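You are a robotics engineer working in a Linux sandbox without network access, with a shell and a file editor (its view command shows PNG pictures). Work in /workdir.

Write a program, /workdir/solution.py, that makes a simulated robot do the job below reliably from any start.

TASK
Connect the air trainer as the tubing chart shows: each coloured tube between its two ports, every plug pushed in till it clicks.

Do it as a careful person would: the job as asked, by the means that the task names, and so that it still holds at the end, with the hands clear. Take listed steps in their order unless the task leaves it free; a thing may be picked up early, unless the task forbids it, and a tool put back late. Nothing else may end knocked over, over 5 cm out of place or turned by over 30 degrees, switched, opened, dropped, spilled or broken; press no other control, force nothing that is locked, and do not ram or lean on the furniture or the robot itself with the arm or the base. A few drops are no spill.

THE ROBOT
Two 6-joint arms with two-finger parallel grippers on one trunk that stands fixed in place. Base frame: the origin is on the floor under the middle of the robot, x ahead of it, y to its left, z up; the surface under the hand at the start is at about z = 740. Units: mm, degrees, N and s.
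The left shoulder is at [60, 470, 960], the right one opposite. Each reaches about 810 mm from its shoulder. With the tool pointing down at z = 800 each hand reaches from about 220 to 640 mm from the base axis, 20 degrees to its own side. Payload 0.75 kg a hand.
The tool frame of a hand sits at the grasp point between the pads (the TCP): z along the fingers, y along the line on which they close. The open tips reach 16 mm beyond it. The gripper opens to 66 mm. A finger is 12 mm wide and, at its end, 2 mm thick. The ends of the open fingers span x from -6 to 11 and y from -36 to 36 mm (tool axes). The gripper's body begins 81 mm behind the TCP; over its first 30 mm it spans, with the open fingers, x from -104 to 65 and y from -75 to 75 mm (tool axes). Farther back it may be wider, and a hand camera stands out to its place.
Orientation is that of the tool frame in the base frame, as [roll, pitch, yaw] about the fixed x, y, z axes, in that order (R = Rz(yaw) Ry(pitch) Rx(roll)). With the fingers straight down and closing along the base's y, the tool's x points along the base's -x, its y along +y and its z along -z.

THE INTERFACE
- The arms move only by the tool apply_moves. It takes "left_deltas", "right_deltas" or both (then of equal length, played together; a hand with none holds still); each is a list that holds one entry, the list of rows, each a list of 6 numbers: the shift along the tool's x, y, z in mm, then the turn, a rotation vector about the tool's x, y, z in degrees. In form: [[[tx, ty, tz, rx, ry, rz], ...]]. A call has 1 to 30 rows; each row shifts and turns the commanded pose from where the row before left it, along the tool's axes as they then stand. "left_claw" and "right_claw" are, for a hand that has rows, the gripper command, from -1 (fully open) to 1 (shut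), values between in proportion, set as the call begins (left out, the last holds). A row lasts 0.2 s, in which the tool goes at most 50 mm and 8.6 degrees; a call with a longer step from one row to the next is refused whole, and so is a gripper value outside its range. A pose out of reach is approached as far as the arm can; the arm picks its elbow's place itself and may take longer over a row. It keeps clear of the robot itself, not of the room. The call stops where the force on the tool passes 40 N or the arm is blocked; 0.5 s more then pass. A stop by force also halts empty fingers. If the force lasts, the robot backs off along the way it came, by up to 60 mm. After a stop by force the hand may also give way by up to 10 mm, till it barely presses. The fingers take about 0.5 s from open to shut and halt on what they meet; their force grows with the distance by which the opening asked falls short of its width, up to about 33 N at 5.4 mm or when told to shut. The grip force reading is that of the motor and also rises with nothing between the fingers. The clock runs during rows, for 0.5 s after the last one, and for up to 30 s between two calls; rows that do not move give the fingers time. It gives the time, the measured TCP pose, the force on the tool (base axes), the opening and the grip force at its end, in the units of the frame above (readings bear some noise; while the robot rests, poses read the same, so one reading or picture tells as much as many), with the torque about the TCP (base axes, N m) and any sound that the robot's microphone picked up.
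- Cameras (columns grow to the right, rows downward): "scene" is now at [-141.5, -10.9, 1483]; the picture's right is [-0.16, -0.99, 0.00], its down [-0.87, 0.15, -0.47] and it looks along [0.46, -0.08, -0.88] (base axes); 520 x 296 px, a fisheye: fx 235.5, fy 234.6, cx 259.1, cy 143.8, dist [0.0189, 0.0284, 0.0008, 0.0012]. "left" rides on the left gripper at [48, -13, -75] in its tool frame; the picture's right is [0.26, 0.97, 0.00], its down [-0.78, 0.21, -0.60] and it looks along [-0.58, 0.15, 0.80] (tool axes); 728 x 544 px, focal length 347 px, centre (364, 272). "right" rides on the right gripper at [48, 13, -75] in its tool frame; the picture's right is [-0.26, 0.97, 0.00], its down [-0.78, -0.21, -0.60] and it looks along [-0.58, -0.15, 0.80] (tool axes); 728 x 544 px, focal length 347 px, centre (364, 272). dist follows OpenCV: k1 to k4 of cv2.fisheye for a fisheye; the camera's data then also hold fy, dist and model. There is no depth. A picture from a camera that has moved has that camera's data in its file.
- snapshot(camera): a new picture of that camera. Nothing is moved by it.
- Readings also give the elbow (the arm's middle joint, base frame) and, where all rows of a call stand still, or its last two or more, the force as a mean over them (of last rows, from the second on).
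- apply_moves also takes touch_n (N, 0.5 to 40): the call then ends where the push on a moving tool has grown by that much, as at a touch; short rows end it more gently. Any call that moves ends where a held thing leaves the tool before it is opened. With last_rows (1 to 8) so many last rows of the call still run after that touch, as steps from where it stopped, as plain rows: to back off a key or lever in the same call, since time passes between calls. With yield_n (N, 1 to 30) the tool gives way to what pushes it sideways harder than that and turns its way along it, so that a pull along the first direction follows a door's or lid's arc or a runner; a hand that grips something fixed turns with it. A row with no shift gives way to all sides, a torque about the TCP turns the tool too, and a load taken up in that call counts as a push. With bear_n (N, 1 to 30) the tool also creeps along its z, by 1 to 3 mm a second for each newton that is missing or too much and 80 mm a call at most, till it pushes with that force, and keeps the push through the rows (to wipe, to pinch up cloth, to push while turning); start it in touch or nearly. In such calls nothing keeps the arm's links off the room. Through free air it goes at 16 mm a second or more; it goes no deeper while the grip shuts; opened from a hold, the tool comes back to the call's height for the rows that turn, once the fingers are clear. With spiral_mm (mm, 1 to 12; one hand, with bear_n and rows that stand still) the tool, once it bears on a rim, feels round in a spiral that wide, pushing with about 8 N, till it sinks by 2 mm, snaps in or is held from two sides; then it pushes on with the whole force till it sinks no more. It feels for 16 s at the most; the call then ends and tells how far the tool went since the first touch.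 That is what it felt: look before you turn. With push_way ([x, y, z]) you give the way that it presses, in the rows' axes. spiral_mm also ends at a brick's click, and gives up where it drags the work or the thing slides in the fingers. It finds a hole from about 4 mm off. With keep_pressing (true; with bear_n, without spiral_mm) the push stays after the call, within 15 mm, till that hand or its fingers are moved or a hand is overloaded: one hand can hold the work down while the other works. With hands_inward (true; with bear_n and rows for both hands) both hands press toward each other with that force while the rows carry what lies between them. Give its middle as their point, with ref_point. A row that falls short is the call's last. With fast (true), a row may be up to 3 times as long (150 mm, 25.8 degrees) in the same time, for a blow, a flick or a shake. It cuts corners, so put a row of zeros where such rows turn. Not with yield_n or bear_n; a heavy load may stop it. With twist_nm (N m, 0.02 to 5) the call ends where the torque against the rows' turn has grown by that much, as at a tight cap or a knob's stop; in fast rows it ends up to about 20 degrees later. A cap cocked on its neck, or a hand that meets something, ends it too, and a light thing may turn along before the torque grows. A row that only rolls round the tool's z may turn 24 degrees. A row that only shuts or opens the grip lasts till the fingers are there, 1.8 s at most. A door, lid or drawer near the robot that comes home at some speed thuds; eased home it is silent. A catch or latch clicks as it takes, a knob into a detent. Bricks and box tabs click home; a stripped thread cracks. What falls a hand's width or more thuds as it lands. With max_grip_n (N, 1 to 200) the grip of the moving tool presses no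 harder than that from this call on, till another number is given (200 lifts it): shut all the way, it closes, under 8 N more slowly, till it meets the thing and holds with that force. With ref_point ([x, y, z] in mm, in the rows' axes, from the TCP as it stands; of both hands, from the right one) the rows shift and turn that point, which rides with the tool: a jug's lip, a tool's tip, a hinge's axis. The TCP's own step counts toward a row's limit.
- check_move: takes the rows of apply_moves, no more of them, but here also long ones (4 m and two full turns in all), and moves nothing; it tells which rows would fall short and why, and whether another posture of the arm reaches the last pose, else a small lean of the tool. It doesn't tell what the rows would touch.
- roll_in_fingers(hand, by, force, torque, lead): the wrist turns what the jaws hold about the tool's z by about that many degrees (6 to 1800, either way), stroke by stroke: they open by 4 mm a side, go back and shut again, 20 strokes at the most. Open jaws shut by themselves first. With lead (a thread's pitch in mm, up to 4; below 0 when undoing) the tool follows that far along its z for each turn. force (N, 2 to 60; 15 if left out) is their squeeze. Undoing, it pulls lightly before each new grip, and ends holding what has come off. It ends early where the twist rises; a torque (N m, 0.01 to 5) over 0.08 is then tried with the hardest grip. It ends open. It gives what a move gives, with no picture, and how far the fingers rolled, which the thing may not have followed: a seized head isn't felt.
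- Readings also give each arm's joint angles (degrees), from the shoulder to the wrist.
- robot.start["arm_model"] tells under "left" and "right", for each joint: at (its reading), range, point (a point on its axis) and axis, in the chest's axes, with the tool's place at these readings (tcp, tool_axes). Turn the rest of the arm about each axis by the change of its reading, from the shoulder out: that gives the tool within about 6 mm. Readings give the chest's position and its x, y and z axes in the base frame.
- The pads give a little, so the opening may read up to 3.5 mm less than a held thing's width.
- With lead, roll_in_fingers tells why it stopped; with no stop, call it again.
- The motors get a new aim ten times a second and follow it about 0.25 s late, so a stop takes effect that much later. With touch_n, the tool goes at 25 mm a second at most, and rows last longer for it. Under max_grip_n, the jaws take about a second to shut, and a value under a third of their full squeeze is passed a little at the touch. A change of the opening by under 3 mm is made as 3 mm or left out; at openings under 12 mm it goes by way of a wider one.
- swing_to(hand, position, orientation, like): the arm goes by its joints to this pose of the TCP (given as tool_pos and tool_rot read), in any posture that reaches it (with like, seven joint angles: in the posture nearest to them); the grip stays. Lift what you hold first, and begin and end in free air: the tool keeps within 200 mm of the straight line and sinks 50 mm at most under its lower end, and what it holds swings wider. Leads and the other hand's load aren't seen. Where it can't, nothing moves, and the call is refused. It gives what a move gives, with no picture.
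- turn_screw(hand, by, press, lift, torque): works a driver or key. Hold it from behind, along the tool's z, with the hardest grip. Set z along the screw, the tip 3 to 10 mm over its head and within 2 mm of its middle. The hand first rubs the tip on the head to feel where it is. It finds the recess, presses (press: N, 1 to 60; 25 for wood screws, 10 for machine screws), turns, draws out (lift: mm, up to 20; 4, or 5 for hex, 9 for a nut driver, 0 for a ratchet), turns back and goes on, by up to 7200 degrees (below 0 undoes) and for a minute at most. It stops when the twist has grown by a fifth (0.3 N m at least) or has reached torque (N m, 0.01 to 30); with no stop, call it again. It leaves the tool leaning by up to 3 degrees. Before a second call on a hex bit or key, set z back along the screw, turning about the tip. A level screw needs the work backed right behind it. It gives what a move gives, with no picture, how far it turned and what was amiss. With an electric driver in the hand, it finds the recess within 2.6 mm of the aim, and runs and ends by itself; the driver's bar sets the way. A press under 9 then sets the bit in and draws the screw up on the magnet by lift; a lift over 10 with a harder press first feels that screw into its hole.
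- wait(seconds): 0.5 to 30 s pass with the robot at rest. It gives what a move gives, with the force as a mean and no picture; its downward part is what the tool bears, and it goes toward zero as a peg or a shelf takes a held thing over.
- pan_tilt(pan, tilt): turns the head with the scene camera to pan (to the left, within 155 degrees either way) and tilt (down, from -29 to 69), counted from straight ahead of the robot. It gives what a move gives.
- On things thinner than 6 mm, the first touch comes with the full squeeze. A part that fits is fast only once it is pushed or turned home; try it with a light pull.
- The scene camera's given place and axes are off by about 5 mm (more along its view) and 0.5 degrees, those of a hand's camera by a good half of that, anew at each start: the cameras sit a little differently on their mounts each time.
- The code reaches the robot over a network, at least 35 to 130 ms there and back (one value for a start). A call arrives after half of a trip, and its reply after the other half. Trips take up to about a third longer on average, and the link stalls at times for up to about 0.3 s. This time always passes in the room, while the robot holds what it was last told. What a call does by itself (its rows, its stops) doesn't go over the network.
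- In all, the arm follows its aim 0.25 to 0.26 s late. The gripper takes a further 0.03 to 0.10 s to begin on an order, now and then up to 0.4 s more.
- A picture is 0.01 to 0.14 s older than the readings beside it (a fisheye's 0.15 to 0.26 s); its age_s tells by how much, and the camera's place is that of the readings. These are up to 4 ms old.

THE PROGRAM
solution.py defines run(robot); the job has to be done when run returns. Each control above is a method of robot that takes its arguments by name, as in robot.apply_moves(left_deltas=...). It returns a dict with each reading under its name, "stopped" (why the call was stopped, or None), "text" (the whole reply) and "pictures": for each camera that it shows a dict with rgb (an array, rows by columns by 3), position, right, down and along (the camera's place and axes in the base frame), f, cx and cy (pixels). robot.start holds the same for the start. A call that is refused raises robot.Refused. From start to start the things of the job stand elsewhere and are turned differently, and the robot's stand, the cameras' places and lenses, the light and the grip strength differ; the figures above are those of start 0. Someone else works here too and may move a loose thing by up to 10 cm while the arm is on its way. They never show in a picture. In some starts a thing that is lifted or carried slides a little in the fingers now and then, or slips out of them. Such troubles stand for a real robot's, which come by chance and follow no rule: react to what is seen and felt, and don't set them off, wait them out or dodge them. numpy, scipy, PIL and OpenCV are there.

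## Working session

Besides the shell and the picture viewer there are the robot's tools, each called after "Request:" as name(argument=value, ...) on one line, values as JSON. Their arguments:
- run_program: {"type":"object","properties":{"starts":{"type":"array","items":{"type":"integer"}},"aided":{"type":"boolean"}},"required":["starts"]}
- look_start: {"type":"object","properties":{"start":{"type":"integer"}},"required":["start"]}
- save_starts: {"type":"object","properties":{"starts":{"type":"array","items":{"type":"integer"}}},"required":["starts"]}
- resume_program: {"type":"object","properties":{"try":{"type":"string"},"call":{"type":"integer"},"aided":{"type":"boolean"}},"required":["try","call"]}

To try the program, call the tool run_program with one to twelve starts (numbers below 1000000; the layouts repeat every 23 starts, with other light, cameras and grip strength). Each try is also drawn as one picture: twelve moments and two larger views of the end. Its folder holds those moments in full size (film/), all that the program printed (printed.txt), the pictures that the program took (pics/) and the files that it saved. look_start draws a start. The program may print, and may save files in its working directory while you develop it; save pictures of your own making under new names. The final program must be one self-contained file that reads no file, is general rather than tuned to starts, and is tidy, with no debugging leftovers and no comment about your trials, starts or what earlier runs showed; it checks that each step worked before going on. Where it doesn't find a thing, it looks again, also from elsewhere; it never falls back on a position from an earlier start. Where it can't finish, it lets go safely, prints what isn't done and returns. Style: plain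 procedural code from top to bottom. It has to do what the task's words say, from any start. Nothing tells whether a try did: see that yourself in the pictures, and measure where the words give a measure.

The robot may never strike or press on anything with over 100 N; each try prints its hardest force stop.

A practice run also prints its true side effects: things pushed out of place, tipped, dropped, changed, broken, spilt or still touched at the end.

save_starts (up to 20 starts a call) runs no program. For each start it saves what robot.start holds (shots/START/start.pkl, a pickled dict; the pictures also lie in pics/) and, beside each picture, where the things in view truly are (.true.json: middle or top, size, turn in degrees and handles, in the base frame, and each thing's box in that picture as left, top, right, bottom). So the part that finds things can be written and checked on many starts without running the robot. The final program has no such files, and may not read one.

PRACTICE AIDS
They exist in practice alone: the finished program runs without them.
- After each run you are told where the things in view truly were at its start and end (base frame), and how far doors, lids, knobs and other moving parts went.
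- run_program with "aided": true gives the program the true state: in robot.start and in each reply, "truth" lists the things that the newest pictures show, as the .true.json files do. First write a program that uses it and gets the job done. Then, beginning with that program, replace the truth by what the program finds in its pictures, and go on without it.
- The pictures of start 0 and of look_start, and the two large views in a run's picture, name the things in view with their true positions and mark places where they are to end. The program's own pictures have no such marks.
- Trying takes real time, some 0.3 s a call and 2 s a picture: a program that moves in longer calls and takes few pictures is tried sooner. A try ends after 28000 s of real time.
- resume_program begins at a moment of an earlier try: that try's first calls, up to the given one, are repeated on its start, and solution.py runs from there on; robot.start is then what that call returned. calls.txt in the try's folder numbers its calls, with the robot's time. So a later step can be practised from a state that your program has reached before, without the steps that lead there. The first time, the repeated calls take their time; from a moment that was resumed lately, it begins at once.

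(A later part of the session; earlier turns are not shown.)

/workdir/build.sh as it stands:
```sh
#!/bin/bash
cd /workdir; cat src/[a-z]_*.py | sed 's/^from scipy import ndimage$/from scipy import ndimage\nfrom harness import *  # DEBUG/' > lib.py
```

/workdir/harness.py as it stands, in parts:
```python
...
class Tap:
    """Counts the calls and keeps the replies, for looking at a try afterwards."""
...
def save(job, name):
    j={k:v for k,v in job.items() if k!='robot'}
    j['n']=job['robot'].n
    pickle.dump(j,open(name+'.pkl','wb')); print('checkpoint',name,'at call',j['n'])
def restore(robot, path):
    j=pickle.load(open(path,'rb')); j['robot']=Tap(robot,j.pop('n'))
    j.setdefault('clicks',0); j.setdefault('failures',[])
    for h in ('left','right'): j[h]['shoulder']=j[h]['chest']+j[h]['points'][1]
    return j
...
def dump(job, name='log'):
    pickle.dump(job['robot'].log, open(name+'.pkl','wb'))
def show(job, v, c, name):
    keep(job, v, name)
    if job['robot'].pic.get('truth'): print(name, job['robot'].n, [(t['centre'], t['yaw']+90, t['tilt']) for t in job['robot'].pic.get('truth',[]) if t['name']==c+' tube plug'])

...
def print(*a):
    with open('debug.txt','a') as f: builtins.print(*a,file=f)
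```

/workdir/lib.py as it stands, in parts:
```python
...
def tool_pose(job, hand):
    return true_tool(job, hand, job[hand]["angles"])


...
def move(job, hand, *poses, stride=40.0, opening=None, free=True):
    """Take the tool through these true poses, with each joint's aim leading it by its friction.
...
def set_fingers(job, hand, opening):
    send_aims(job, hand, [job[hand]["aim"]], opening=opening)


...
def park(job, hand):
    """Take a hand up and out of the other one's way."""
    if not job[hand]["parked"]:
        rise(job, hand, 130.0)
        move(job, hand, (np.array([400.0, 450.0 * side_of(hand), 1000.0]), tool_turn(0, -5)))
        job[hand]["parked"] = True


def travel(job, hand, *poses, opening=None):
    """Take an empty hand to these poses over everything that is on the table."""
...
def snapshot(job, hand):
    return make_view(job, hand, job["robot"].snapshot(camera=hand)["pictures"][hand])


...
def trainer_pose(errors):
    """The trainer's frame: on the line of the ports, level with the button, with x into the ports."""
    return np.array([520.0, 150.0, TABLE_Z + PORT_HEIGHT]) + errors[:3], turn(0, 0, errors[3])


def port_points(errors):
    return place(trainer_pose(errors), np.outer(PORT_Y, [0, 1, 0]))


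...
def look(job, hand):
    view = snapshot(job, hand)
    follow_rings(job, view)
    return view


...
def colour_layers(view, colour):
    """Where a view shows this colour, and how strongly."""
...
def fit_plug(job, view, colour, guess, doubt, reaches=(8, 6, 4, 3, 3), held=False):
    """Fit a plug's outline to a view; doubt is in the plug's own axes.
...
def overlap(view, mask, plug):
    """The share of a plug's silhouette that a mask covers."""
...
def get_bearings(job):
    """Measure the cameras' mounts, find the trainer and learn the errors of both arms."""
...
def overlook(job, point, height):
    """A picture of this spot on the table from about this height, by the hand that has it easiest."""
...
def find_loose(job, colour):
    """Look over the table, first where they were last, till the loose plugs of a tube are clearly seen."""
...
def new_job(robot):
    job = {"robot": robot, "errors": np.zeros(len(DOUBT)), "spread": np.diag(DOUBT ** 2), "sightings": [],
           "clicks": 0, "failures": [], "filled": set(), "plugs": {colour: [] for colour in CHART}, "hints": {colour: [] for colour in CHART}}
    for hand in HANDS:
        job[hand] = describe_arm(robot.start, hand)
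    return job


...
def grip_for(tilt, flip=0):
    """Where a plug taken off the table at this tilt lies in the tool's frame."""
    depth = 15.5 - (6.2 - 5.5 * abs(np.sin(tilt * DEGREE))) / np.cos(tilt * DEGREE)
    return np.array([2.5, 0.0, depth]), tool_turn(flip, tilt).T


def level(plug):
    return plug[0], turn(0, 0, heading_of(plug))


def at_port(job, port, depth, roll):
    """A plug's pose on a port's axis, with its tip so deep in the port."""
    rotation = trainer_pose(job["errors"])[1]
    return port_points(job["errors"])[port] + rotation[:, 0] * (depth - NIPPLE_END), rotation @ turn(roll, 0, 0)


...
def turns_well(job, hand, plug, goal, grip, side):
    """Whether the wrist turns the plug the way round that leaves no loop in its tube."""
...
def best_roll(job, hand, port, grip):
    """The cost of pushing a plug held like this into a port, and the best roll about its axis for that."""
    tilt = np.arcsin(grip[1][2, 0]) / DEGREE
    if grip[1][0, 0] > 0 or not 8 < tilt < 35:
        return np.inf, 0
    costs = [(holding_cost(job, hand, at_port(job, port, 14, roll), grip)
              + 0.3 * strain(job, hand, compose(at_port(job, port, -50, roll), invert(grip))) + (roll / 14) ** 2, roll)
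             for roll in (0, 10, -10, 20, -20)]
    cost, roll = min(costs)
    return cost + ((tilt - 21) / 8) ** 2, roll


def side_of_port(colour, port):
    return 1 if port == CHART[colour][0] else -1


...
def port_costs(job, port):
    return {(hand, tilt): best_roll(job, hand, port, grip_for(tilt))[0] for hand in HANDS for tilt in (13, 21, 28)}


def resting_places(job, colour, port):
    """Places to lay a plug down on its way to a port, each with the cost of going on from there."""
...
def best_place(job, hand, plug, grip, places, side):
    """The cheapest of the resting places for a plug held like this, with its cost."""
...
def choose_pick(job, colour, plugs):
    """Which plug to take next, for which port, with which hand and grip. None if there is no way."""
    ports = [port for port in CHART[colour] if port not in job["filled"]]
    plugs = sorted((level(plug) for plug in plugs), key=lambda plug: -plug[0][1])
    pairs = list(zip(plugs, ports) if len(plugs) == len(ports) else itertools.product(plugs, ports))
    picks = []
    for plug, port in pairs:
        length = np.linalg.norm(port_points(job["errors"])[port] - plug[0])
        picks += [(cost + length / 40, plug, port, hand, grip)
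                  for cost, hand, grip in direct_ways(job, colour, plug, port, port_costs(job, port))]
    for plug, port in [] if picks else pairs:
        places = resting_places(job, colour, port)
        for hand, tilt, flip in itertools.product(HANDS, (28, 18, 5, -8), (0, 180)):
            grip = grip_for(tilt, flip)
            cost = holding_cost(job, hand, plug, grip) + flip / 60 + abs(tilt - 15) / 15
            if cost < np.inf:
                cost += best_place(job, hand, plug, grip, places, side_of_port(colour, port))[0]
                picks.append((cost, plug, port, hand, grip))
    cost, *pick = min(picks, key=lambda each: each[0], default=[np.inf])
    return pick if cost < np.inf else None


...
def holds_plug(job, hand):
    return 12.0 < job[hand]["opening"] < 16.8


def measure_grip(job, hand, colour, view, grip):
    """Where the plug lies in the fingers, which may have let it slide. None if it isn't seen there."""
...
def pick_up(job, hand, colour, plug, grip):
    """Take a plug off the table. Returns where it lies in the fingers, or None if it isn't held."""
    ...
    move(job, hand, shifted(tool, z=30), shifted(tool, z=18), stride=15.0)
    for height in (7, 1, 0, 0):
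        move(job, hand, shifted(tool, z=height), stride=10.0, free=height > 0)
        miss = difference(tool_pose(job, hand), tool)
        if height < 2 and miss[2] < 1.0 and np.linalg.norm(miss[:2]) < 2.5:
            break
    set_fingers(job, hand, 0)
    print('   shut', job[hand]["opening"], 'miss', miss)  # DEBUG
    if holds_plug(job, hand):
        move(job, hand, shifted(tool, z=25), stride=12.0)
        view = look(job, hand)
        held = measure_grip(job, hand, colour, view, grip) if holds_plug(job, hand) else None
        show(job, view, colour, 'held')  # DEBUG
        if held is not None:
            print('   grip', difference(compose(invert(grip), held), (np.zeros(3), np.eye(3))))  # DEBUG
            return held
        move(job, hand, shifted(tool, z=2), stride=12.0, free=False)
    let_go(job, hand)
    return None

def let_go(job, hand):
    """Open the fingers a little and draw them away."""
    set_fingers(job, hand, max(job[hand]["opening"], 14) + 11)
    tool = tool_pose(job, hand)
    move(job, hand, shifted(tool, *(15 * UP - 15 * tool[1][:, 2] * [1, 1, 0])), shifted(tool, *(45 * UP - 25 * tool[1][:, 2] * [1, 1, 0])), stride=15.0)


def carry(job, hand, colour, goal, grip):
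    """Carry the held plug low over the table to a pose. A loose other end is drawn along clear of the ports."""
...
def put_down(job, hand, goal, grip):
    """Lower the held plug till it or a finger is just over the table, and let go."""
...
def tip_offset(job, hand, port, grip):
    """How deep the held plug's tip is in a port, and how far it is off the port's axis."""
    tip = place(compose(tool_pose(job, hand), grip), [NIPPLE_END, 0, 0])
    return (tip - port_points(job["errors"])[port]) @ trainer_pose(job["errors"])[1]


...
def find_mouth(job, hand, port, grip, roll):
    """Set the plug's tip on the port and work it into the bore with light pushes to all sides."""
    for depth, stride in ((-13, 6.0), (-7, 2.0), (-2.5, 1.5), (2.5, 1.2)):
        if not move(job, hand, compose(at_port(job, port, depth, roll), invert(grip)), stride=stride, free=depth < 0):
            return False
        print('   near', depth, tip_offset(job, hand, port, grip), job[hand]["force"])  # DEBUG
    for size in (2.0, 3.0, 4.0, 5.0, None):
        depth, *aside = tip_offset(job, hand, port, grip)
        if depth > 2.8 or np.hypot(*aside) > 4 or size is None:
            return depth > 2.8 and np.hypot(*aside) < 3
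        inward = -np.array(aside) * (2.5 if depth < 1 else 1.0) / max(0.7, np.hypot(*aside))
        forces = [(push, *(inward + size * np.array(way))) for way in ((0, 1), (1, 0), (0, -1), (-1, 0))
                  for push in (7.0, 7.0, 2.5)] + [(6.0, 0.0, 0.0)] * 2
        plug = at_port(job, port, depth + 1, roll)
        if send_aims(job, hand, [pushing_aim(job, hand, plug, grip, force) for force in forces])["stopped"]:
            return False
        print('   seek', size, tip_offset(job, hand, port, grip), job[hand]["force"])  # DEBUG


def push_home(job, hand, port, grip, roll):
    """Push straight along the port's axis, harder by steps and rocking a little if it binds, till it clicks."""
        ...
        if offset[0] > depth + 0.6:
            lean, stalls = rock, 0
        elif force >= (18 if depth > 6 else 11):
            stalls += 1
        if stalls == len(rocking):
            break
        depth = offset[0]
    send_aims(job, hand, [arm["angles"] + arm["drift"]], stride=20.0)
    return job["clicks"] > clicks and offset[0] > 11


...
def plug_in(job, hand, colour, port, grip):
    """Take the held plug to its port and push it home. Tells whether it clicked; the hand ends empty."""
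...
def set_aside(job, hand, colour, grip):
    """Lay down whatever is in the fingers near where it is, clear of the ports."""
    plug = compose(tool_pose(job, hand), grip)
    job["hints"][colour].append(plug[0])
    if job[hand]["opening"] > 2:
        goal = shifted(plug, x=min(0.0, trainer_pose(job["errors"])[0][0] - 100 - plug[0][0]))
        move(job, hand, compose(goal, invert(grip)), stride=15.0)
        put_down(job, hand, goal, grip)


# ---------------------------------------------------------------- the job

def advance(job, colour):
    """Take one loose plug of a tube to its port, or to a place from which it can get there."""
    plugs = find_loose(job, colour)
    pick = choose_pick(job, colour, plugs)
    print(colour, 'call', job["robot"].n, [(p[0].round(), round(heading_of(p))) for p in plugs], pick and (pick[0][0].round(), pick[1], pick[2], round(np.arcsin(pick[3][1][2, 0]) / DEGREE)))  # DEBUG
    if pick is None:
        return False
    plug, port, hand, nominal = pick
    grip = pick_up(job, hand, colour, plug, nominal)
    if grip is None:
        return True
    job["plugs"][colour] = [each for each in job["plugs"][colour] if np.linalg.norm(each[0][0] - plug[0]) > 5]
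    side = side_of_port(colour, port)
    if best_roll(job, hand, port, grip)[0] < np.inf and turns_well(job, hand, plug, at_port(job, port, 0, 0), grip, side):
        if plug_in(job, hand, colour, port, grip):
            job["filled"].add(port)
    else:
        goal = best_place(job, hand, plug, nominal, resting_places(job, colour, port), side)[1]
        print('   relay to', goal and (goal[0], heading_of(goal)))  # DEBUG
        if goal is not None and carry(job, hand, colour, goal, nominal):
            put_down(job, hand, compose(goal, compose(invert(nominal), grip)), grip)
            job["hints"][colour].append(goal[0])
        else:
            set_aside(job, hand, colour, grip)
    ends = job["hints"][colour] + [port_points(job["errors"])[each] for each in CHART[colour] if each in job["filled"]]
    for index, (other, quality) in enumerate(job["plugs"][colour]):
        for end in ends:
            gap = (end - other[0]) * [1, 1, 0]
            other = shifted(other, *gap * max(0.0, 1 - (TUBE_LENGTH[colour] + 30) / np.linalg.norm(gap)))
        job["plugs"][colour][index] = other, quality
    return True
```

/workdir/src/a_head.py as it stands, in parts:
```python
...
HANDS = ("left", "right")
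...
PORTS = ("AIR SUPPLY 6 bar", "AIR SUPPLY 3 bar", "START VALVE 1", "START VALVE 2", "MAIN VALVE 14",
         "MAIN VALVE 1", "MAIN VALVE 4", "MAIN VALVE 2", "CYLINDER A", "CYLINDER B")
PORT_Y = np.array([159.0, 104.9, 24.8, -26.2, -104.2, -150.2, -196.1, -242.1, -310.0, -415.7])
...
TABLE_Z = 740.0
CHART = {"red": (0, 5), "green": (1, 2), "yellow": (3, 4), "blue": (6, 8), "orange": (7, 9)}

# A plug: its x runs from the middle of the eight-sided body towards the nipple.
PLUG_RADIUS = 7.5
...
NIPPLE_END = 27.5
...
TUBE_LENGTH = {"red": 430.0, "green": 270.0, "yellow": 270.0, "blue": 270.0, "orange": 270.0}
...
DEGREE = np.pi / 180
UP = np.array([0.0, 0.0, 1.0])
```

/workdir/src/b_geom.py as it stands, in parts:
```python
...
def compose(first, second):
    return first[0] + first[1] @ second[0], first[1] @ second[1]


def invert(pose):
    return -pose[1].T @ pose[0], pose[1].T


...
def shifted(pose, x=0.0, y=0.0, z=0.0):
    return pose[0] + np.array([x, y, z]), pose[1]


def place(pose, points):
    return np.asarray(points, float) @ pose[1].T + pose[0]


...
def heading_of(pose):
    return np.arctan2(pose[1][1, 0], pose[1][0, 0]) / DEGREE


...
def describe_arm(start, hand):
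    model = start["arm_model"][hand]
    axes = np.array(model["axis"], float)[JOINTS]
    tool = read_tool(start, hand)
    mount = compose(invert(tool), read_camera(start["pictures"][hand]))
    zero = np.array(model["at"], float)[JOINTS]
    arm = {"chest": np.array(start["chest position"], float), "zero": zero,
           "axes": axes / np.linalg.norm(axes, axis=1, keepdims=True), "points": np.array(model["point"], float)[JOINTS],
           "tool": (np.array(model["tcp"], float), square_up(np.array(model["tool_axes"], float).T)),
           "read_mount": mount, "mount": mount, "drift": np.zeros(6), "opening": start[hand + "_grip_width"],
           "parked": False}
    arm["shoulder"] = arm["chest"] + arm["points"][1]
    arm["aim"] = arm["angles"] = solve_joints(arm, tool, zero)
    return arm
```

```bash
cd /workdir && python3 - <<'EOF'
p='src/g_act.py'; s=open(p).read()
s=s.replace('''    for depth, stride in ((-13, 6.0), (-7, 2.0), (-2.5, 1.5), (2.5, 1.2)):
        if not move(job, hand, compose(at_port(job, port, depth, roll), invert(grip)), stride=stride, free=depth < 0):''','''    for depth in (-14, -9, -5, -2.5, 2.5):
        if not move(job, hand, compose(at_port(job, port, depth, roll), invert(grip)), stride=8.0, free=depth < 0):''')
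s=s.replace('''        print('   near', depth, tip_offset(job, hand, port, grip), job[hand]["force"])  # DEBUG''','''        depth > -3 and print('   near', depth, tip_offset(job, hand, port, grip), job[hand]["force"])  # DEBUG''')
s=s.replace('''    return job["clicks"] > clicks and offset[0] > 11
''','''    return offset[0] > 11 if job["clicks"] > clicks else stalls == len(rocking) and 13.8 < offset[0] < 16.5
''')
a=s.index('# ---------------------------------------------------------------- the job')
s=s[:a].rstrip('\n')+'\n'
open(p,'w').write(s)
open('src/h_job.py','w').write('''

# ---------------------------------------------------------------- the job

def advance(job, colour):
    """Take one loose plug of a tube to its port, or to a place from which it can get there.

    Tells whether there was a plug that a hand could go for."""
    save(job, 'c%d' % job['robot'].n)  # DEBUG
    plugs = find_loose(job, colour)
    pick = choose_pick(job, colour, plugs)
    print(colour, 'call', job["robot"].n, [(p[0].round(), round(heading_of(p))) for p in plugs], pick and (pick[0][0].round(), pick[1], pick[2], round(tilt_of(pick[3]))))  # DEBUG
    if pick is None:
        return False
    plug, port, hand, nominal = pick
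    grip = pick_up(job, hand, colour, plug, nominal)
    if grip is None:
        print('   FAILED pick')  # DEBUG
        job["failures"].append((colour, hand, round(tilt_of(nominal))))
        return True
    job["plugs"][colour] = [each for each in job["plugs"][colour] if np.linalg.norm(each[0][0] - plug[0]) > 5]
    side = side_of_port(colour, port)
    if best_roll(job, hand, port, grip)[0] < np.inf and turns_well(job, hand, plug, at_port(job, port, 0, 0), grip, side):
        if plug_in(job, hand, colour, port, grip):
            job["filled"].add(port)
        else:
            print('   FAILED plug_in')  # DEBUG
            job["failures"].append((colour, hand, round(tilt_of(nominal))))
            check_ports(job, [port])
    else:
        goal = best_place(job, hand, plug, nominal, resting_places(job, colour, port), side)[1]
        print('   relay to', goal and (goal[0], heading_of(goal)))  # DEBUG
        if goal is not None and carry(job, hand, colour, goal, nominal):
            put_down(job, hand, compose(goal, compose(invert(nominal), grip)), grip)
            job["hints"][colour].append(goal[0])
        else:
            print('   FAILED relay')  # DEBUG
            set_aside(job, hand, colour, grip)
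    expect_dragged(job, colour)
    return True


def expect_dragged(job, colour):
    """Shift the noted place of a tube's loose plug as far as its other end must have drawn it."""
    ends = job["hints"][colour] + [port_points(job["errors"])[port] for port in CHART[colour] if port in job["filled"]]
    for index, (plug, quality) in enumerate(job["plugs"][colour]):
        for end in ends:
            gap = (end - plug[0]) * [1, 1, 0]
            plug = shifted(plug, *gap * max(0.0, 1 - (TUBE_LENGTH[colour] + 30) / np.linalg.norm(gap)))
        job["plugs"][colour][index] = plug, quality


def plug_depth(job, view, port):
    """How deep a view shows the right plug in a port. None if it shows none there."""
    colour = colour_of(port)
    for depth in (14.5, 8.0, 2.0):
        plug, match, visible = fit_plug(job, view, colour, at_port(job, port, depth, 0), (5, 1, 1, 15, 2, 2), (6, 4, 3, 3))
        tip = (place(plug, [NIPPLE_END, 0, 0]) - port_points(job["errors"])[port]) @ trainer_pose(job["errors"])[1]
        print('   check', port, depth, tip, 'match %.2f vis %.2f' % (match, visible), 'ov %.2f' % overlap(view, colour_layers(view, colour)[0], plug))  # DEBUG
        if match > 0.6 and visible > 0.5 and tip[0] > -1 and np.hypot(*tip[1:]) < 4:
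            return tip[0]
    return None


def push_again(job, port, depth):
    """Take hold of a plug that stands part way in its port and push it home."""
    (hand, tilt), cost = min(port_costs(job, port).items(), key=lambda each: each[1])
    grip = grip_for(tilt)
    roll = best_roll(job, hand, port, grip)[1]
    tool = compose(at_port(job, port, depth, roll), invert(grip))
    travel(job, hand, shifted(tool, -40, 0, 90), shifted(tool, -10, 0, 35), opening=26)
    for height in (20, 8, 0, 0):
        move(job, hand, shifted(tool, z=height), stride=10.0)
    set_fingers(job, hand, 0)
    seen = measure_grip(job, hand, colour_of(port), look(job, hand), grip) if holds_plug(job, hand) else None
    pushed = seen is not None and push_home(job, hand, port, seen, roll)
    let_go(job, hand)
    return pushed


def check_ports(job, ports):
    """Look whether these ports hold their plugs, from a second place if not, and push home what is part way in."""
    depths = {}
    for height, back in ((240.0, 15.0), (190.0, 40.0)):
        left = [port for port in ports if depths.get(port) is None]
        while left:
            near = [port for port in left if PORT_Y[left[0]] - PORT_Y[port] < 190]
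            view = overlook(job, port_points(job["errors"])[[near[0], near[-1]]].mean(axis=0) - [back, 0, 0], height)
            view is not None and show(job, view, 'red', 'check')  # DEBUG
            depths.update({port: plug_depth(job, view, port) for port in near if view is not None})
            left = left[len(near):]
    for port, depth in depths.items():
        if depth is None or depth < 12.5 or port not in job["filled"]:
            print('   NOT SEATED', port, depth)  # DEBUG
            job["filled"].discard(port)
            job["hints"][colour_of(port)].append(at_port(job, port, -30, 0)[0])
            if depth is not None and push_again(job, port, depth):
                job["filled"].add(port)


def clear_hands(job):
    """Lay down what a hand still holds and take both hands away."""
    for hand in HANDS:
        if job[hand]["load"] is not None:
            set_aside(job, hand, *job[hand]["load"])
        park(job, hand)


def attempt(job, step, *details):
    """Do one step of the job. If an arm can't go on with it, say so and clear the hands."""
    try:
        return step(job, *details)
    except (RuntimeError, job["robot"].Refused) as trouble:
        print("Broke off a step:", trouble)
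        clear_hands(job)
        return True


def connect_all(job):
    for _ in range(4):
        for colour in ORDER:
            for _ in range(6):
                if set(CHART[colour]) <= job["filled"] or not attempt(job, advance, colour):
                    break
        connected = set(job["filled"])
        save(job, 'c%d' % job['robot'].n)  # DEBUG
        attempt(job, check_ports, sorted(connected))
        if len(job["filled"]) == len(PORTS):
            return


def run(robot):
    job = new_job(robot)
    robot.job = job  # DEBUG
    try:
        get_bearings(job)
        print('trainer', trainer_pose(job['errors'])[0], job['errors'][3])  # DEBUG
        connect_all(job)
        clear_hands(job)
    except (RuntimeError, robot.Refused) as trouble:
        print("Had to give up:", trouble)
    for port, name in enumerate(PORTS):
        if port not in job["filled"]:
            print(f"Not done: the {colour_of(port)} tube is not plugged into {name}.")
    if len(job["filled"]) == len(PORTS):
        print("All five tubes are connected.")
''')
p='src/g_act.py'; s=open(p).read()
s=s.replace('''    if holds_plug(job, hand):
        move(job, hand, shifted(tool, z=25), stride=12.0)
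''','''    if holds_plug(job, hand):
        job[hand]["load"] = colour, grip
        move(job, hand, shifted(tool, z=25), stride=12.0)
''')
s=s.replace('''    set_fingers(job, hand, max(job[hand]["opening"], 14) + 11)
    tool = tool_pose(job, hand)
    move(job, hand, shifted(tool, *(15 * UP - 15 * tool[1][:, 2] * [1, 1, 0])), shifted(tool, *(45 * UP - 25 * tool[1][:, 2] * [1, 1, 0])), stride=15.0)
''','''    set_fingers(job, hand, max(job[hand]["opening"], 14) + 11)
    job[hand]["load"] = None
    tool = tool_pose(job, hand)
    back = -tool[1][:, 2] * [1, 1, 0]
    move(job, hand, shifted(tool, *(15 * UP + 15 * back)), shifted(tool, *(45 * UP + 25 * back)), stride=15.0)
''')
s=s.replace('''    job["hints"][colour].append(plug[0])
    if job[hand]["opening"] > 2:
        goal = shifted(plug, x=min(0.0, trainer_pose(job["errors"])[0][0] - 100 - plug[0][0]))
        move(job, hand, compose(goal, invert(grip)), stride=15.0)
        put_down(job, hand, goal, grip)
''','''    job[hand]["load"] = None
    if job[hand]["opening"] > 2:
        plug = shifted(plug, x=min(0.0, trainer_pose(job["errors"])[0][0] - 100 - plug[0][0]))
        move(job, hand, compose(plug, invert(grip)), stride=15.0)
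        put_down(job, hand, plug, grip)
    job["hints"][colour].append(plug[0])
''')
open(p,'w').write(s)
p='src/b_geom.py'; s=open(p).read()
s=s.replace('''"parked": False}''','''"parked": False, "load": None}''')
open(p,'w').write(s)
p='src/a_head.py'; s=open(p).read()
s=s.replace('''"orange": (7, 9)}
''','''"orange": (7, 9)}
ORDER = ("green", "red", "orange", "yellow", "blue")
''',1)
open(p,'w').write(s)
p='src/f_plan.py'; s=open(p).read()
s=s.replace('''def level(plug):''','''def tilt_of(grip):
    return np.arcsin(grip[1][2, 0]) / DEGREE


def level(plug):''')
s=s.replace('''    tilt = np.arcsin(grip[1][2, 0]) / DEGREE
    if grip''','''    tilt = tilt_of(grip)
    if grip''')
s=s.replace('''def side_of_port(''','''def colour_of(port):
    return next(colour for colour in CHART if port in CHART[colour])


def side_of_port(''')
s=s.replace('''        picks += [(cost + length / 40, plug, port, hand, grip)''','''        picks += [(cost + length / 40, plug, port, hand, grip)''')
s=s.replace('''    cost, *pick = min(picks, key=lambda each: each[0], default=[np.inf])
''','''    picks = [(cost + 4 * job["failures"].count((colour, hand, round(tilt_of(grip)))), plug, port, hand, grip)
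             for cost, plug, port, hand, grip in picks]
    cost, *pick = min(picks, key=lambda each: each[0], default=[np.inf])
''')
open(p,'w').write(s)
p='harness.py'; s=open(p).read()
s=s.replace("j[h]['shoulder']=j[h]['chest']+j[h]['points'][1]","j[h]['shoulder']=j[h]['chest']+j[h]['points'][1]; j[h].setdefault('load',None)")
open(p,'w').write(s)
EOF
./build.sh
cat > dev_solution.py <<'EOF'
import sys, builtins, traceback
sys.path.insert(0, '/workdir')
import lib, harness
def run(robot):
    tap = harness.Tap(robot)
    try:
        lib.run(tap)
        robot.snapshot(camera='scene')
    except Exception:
        builtins.print(traceback.format_exc()[-900:])
    finally:
        harness.dump(tap.job)
        t = open('debug.txt').read()
        builtins.print('FILLED', len(tap.job['filled']), {k: t.count(k) for k in ('FAILED pick', 'FAILED plug_in', 'FAILED relay', 'relay to', 'NOT SEATED', 'Broke', 'pop', 'thud', 'back 0') if k in t})
EOF
cp dev_solution.py solution.py
```

```text
(no output)
```

Request:
run_program(starts=[1,2,3,4])

```text
start 1: the program ran to its end; ended at 1168 s after 953 calls; force stops 3, the hardest at 45 N; side effects: none; picture: runs/022_start1/film.png
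truly, at the start (base frame, mm): red link tube middle [309.0, 86.0, 743.0]; red tube plug middle [423.0, 183.0, 747.0], turned -80.0 degrees; red tube plug middle [450.0, 35.0, 747.0], turned -80.0 degrees; green link tube middle [362.0, 308.0, 745.0]; green tube plug middle [451.0, 337.0, 747.0], turned -94.0 degrees; green tube plug middle [450.0, 268.0, 747.0], turned -93.0 degrees; yellow link tube middle [295.0, -225.0, 743.0]; yellow tube plug middle [373.0, -172.0, 747.0], turned -77.0 degrees; yellow tube plug middle [389.0, -238.0, 747.0], turned -77.0 degrees; blue link tube middle [370.0, 386.0, 744.0]; blue tube plug middle [447.0, 455.0, 747.0], turned -64.0 degrees; blue tube plug middle [463.0, 392.0, 748.0], turned -65.0 degrees; orange link tube middle [287.0, -1.0, 744.0]; orange tube plug middle [382.0, 59.0, 747.0], turned -76.0 degrees; orange tube plug middle [399.0, -7.0, 747.0], turned -75.0 degrees
truly, at the end (base frame, mm): red link tube middle [402.0, 207.0, 760.0]; red tube plug middle [509.0, 63.0, 780.0], turned -91.0 degrees; green link tube middle [398.0, 229.0, 762.0]; green tube plug middle [509.0, 318.0, 780.0], turned -89.0 degrees; yellow link tube middle [424.0, 141.0, 787.0]; yellow tube plug middle [509.0, 187.0, 780.0], turned -90.0 degrees; yellow tube plug middle [509.0, 109.0, 780.0], turned -90.0 degrees; blue link tube middle [414.0, 94.0, 777.0]; blue tube plug middle [509.0, 17.0, 780.0], turned -89.0 degrees; orange link tube middle [414.0, -121.0, 760.0]; orange tube plug middle [509.0, -29.0, 780.0], turned -89.0 degrees; orange tube plug middle [509.0, -203.0, 780.0], turned -90.0 degrees; start valve button middle [567.0, 213.0, 830.0], slid to -0.0 (shut 0.0, open 5.0)
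truly, parts that move: start valve button slides from 0 (shut) to 5 (open) mm: -0 at the start, -0 to -0 on the way, -0 at the end
FILLED 6 {'FAILED pick': 5, 'FAILED relay': 1, 'relay to': 9, 'NOT SEATED': 3, 'Broke': 6, 'pop': 1, 'thud': 2}

start 2: the program ran to its end; ended at 1198 s after 952 calls; force stops 0; side effects: none; picture: runs/022_start2/film.png
truly, at the start (base frame, mm): red link tube middle [332.0, 32.0, 743.0]; red tube plug middle [479.0, 58.0, 747.0], turned -110.0 degrees; red tube plug middle [428.0, -83.0, 747.0], turned -110.0 degrees; green link tube middle [363.0, 146.0, 743.0]; green tube plug middle [452.0, 178.0, 747.0], turned -91.0 degrees; green tube plug middle [451.0, 110.0, 747.0], turned -91.0 degrees; yellow link tube middle [322.0, -275.0, 743.0]; yellow tube plug middle [416.0, -265.0, 747.0], turned -105.0 degrees; yellow tube plug middle [399.0, -331.0, 747.0], turned -105.0 degrees; blue link tube middle [288.0, 344.0, 743.0]; blue tube plug middle [385.0, 369.0, 747.0], turned -96.0 degrees; blue tube plug middle [378.0, 301.0, 747.0], turned -96.0 degrees; orange link tube middle [290.0, -182.0, 743.0]; orange tube plug middle [392.0, -134.0, 747.0], turned -82.0 degrees; orange tube plug middle [401.0, -202.0, 747.0], turned -82.0 degrees; start valve button middle [567.0, 113.0, 830.0], slid to -0.0 (shut 0.0, open 5.0)
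truly, at the end (base frame, mm): red link tube middle [402.0, 118.0, 757.0]; red tube plug middle [509.0, 272.0, 780.0], turned -89.0 degrees; green link tube middle [423.0, 177.0, 766.0]; green tube plug middle [509.0, 218.0, 780.0], turned -90.0 degrees; green tube plug middle [509.0, 138.0, 780.0], turned -90.0 degrees; yellow link tube middle [387.0, -5.0, 768.0]; yellow tube plug middle [320.0, -23.0, 748.0], turned -156.0 degrees; blue link tube middle [419.0, -140.0, 765.0]; blue tube plug middle [509.0, -197.0, 780.0], turned -90.0 degrees; orange link tube middle [412.0, -216.0, 761.0]; orange tube plug middle [509.0, -303.0, 780.0], turned -90.0 degrees; start valve button middle [567.0, 113.0, 830.0], slid to -0.0 (shut 0.0, open 5.0)
truly, parts that move: start valve button slides from 0 (shut) to 5 (open) mm: -0 at the start, -0 to -0 on the way, -0 at the end
FILLED 9 {'FAILED pick': 4, 'FAILED plug_in': 1, 'relay to': 24, 'NOT SEATED': 1, 'back 0': 1}

start 3: the program ran to its end; ended at 496 s after 419 calls; force stops 0; side effects: none; picture: runs/022_start3/film.png
truly, at the start (base frame, mm): red link tube middle [374.0, -135.0, 743.0]; red tube plug middle [449.0, -6.0, 747.0], turned -60.0 degrees; green link tube middle [372.0, 172.0, 743.0]; green tube plug middle [466.0, 184.0, 747.0], turned -104.0 degrees; green tube plug middle [450.0, 117.0, 747.0], turned -104.0 degrees; yellow link tube middle [307.0, -350.0, 743.0]; yellow tube plug middle [383.0, -293.0, 747.0], turned -74.0 degrees; yellow tube plug middle [401.0, -358.0, 747.0], turned -74.0 degrees; blue link tube middle [274.0, 235.0, 743.0]; blue tube plug middle [358.0, 289.0, 747.0], turned -77.0 degrees; blue tube plug middle [373.0, 223.0, 747.0],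 turned -77.0 degrees; orange link tube middle [414.0, -296.0, 743.0]; orange tube plug middle [509.0, -237.0, 747.0], turned -76.0 degrees; orange tube plug middle [526.0, -303.0, 747.0], turned -76.0 degrees; start valve button middle [617.0, 63.0, 830.0], slid to -0.0 (shut 0.0, open 5.0)
truly, at the end (base frame, mm): red link tube middle [452.0, 68.0, 757.0]; red tube plug middle [559.0, 222.0, 780.0], turned -90.0 degrees; green link tube middle [472.0, 128.0, 767.0]; green tube plug middle [559.0, 168.0, 780.0], turned -90.0 degrees; green tube plug middle [559.0, 88.0, 780.0], turned -90.0 degrees; yellow link tube middle [539.0, 24.0, 801.0]; yellow tube plug middle [559.0, 37.0, 780.0], turned 90.0 degrees; yellow tube plug middle [559.0, -41.0, 780.0], turned -90.0 degrees; blue link tube middle [469.0, -191.0, 765.0]; orange link tube middle [462.0, -266.0, 761.0]; orange tube plug middle [559.0, -179.0, 780.0], turned -90.0 degrees
truly, parts that move: start valve button slides from 0 (shut) to 5 (open) mm: -0 at the start, -0 to -0 on the way, -0 at the end
FILLED 10 {'relay to': 2}

start 4: the program ran to its end; ended at 832 s after 685 calls; force stops 0; side effects: none; picture: runs/022_start4/film.png
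truly, at the start (base frame, mm): red link tube middle [329.0, 142.0, 744.0]; red tube plug middle [479.0, 153.0, 747.0], turned -117.0 degrees; red tube plug middle [411.0, 18.0, 747.0], turned -114.0 degrees; green link tube middle [307.0, 94.0, 745.0]; green tube plug middle [378.0, 164.0, 747.0], turned -63.0 degrees; green tube plug middle [399.0, 92.0, 748.0], turned -68.0 degrees; yellow link tube middle [366.0, -252.0, 743.0]; yellow tube plug middle [460.0, -235.0, 747.0], turned -100.0 degrees; yellow tube plug middle [447.0, -302.0, 747.0], turned -100.0 degrees; blue link tube middle [335.0, 433.0, 743.0]; blue tube plug middle [433.0, 452.0, 747.0], turned -99.0 degrees; blue tube plug middle [422.0, 385.0, 747.0], turned -99.0 degrees; orange link tube middle [299.0, -169.0, 743.0]; orange tube plug middle [382.0, -94.0, 747.0], turned -65.0 degrees; orange tube plug middle [410.0, -155.0, 747.0], turned -65.0 degrees; start valve button middle [567.0, 163.0, 830.0], slid to -0.0 (shut 0.0, open 5.0)
truly, at the end (base frame, mm): red link tube middle [432.0, 154.0, 753.0]; red tube plug middle [510.0, 132.0, 747.0], turned -167.0 degrees; red tube plug middle [509.0, 13.0, 780.0], turned -90.0 degrees; green link tube middle [425.0, 219.0, 762.0]; green tube plug middle [509.0, 268.0, 780.0], turned -90.0 degrees; green tube plug middle [509.0, 188.0, 780.0], turned -90.0 degrees; yellow link tube middle [477.0, 113.0, 793.0]; yellow tube plug middle [509.0, 137.0, 780.0], turned -91.0 degrees; yellow tube plug middle [509.0, 59.0, 780.0], turned -90.0 degrees; blue link tube middle [424.0, -85.0, 775.0]; blue tube plug middle [509.0, -147.0, 780.0], turned -90.0 degrees; blue tube plug middle [509.0, -33.0, 780.0], turned 156.0 degrees; orange link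 tube middle [412.0, -166.0, 761.0]; orange tube plug middle [509.0, -79.0, 780.0], turned -90.0 degrees; orange tube plug middle [509.0, -253.0, 780.0], turned -90.0 degrees
truly, parts that move: start valve button slides from 0 (shut) to 5 (open) mm: -0 at the start, -0 to -0 on the way, -0 at the end
FILLED 9 {'FAILED plug_in': 2, 'relay to': 2, 'NOT SEATED': 2, 'back 0': 2}
```

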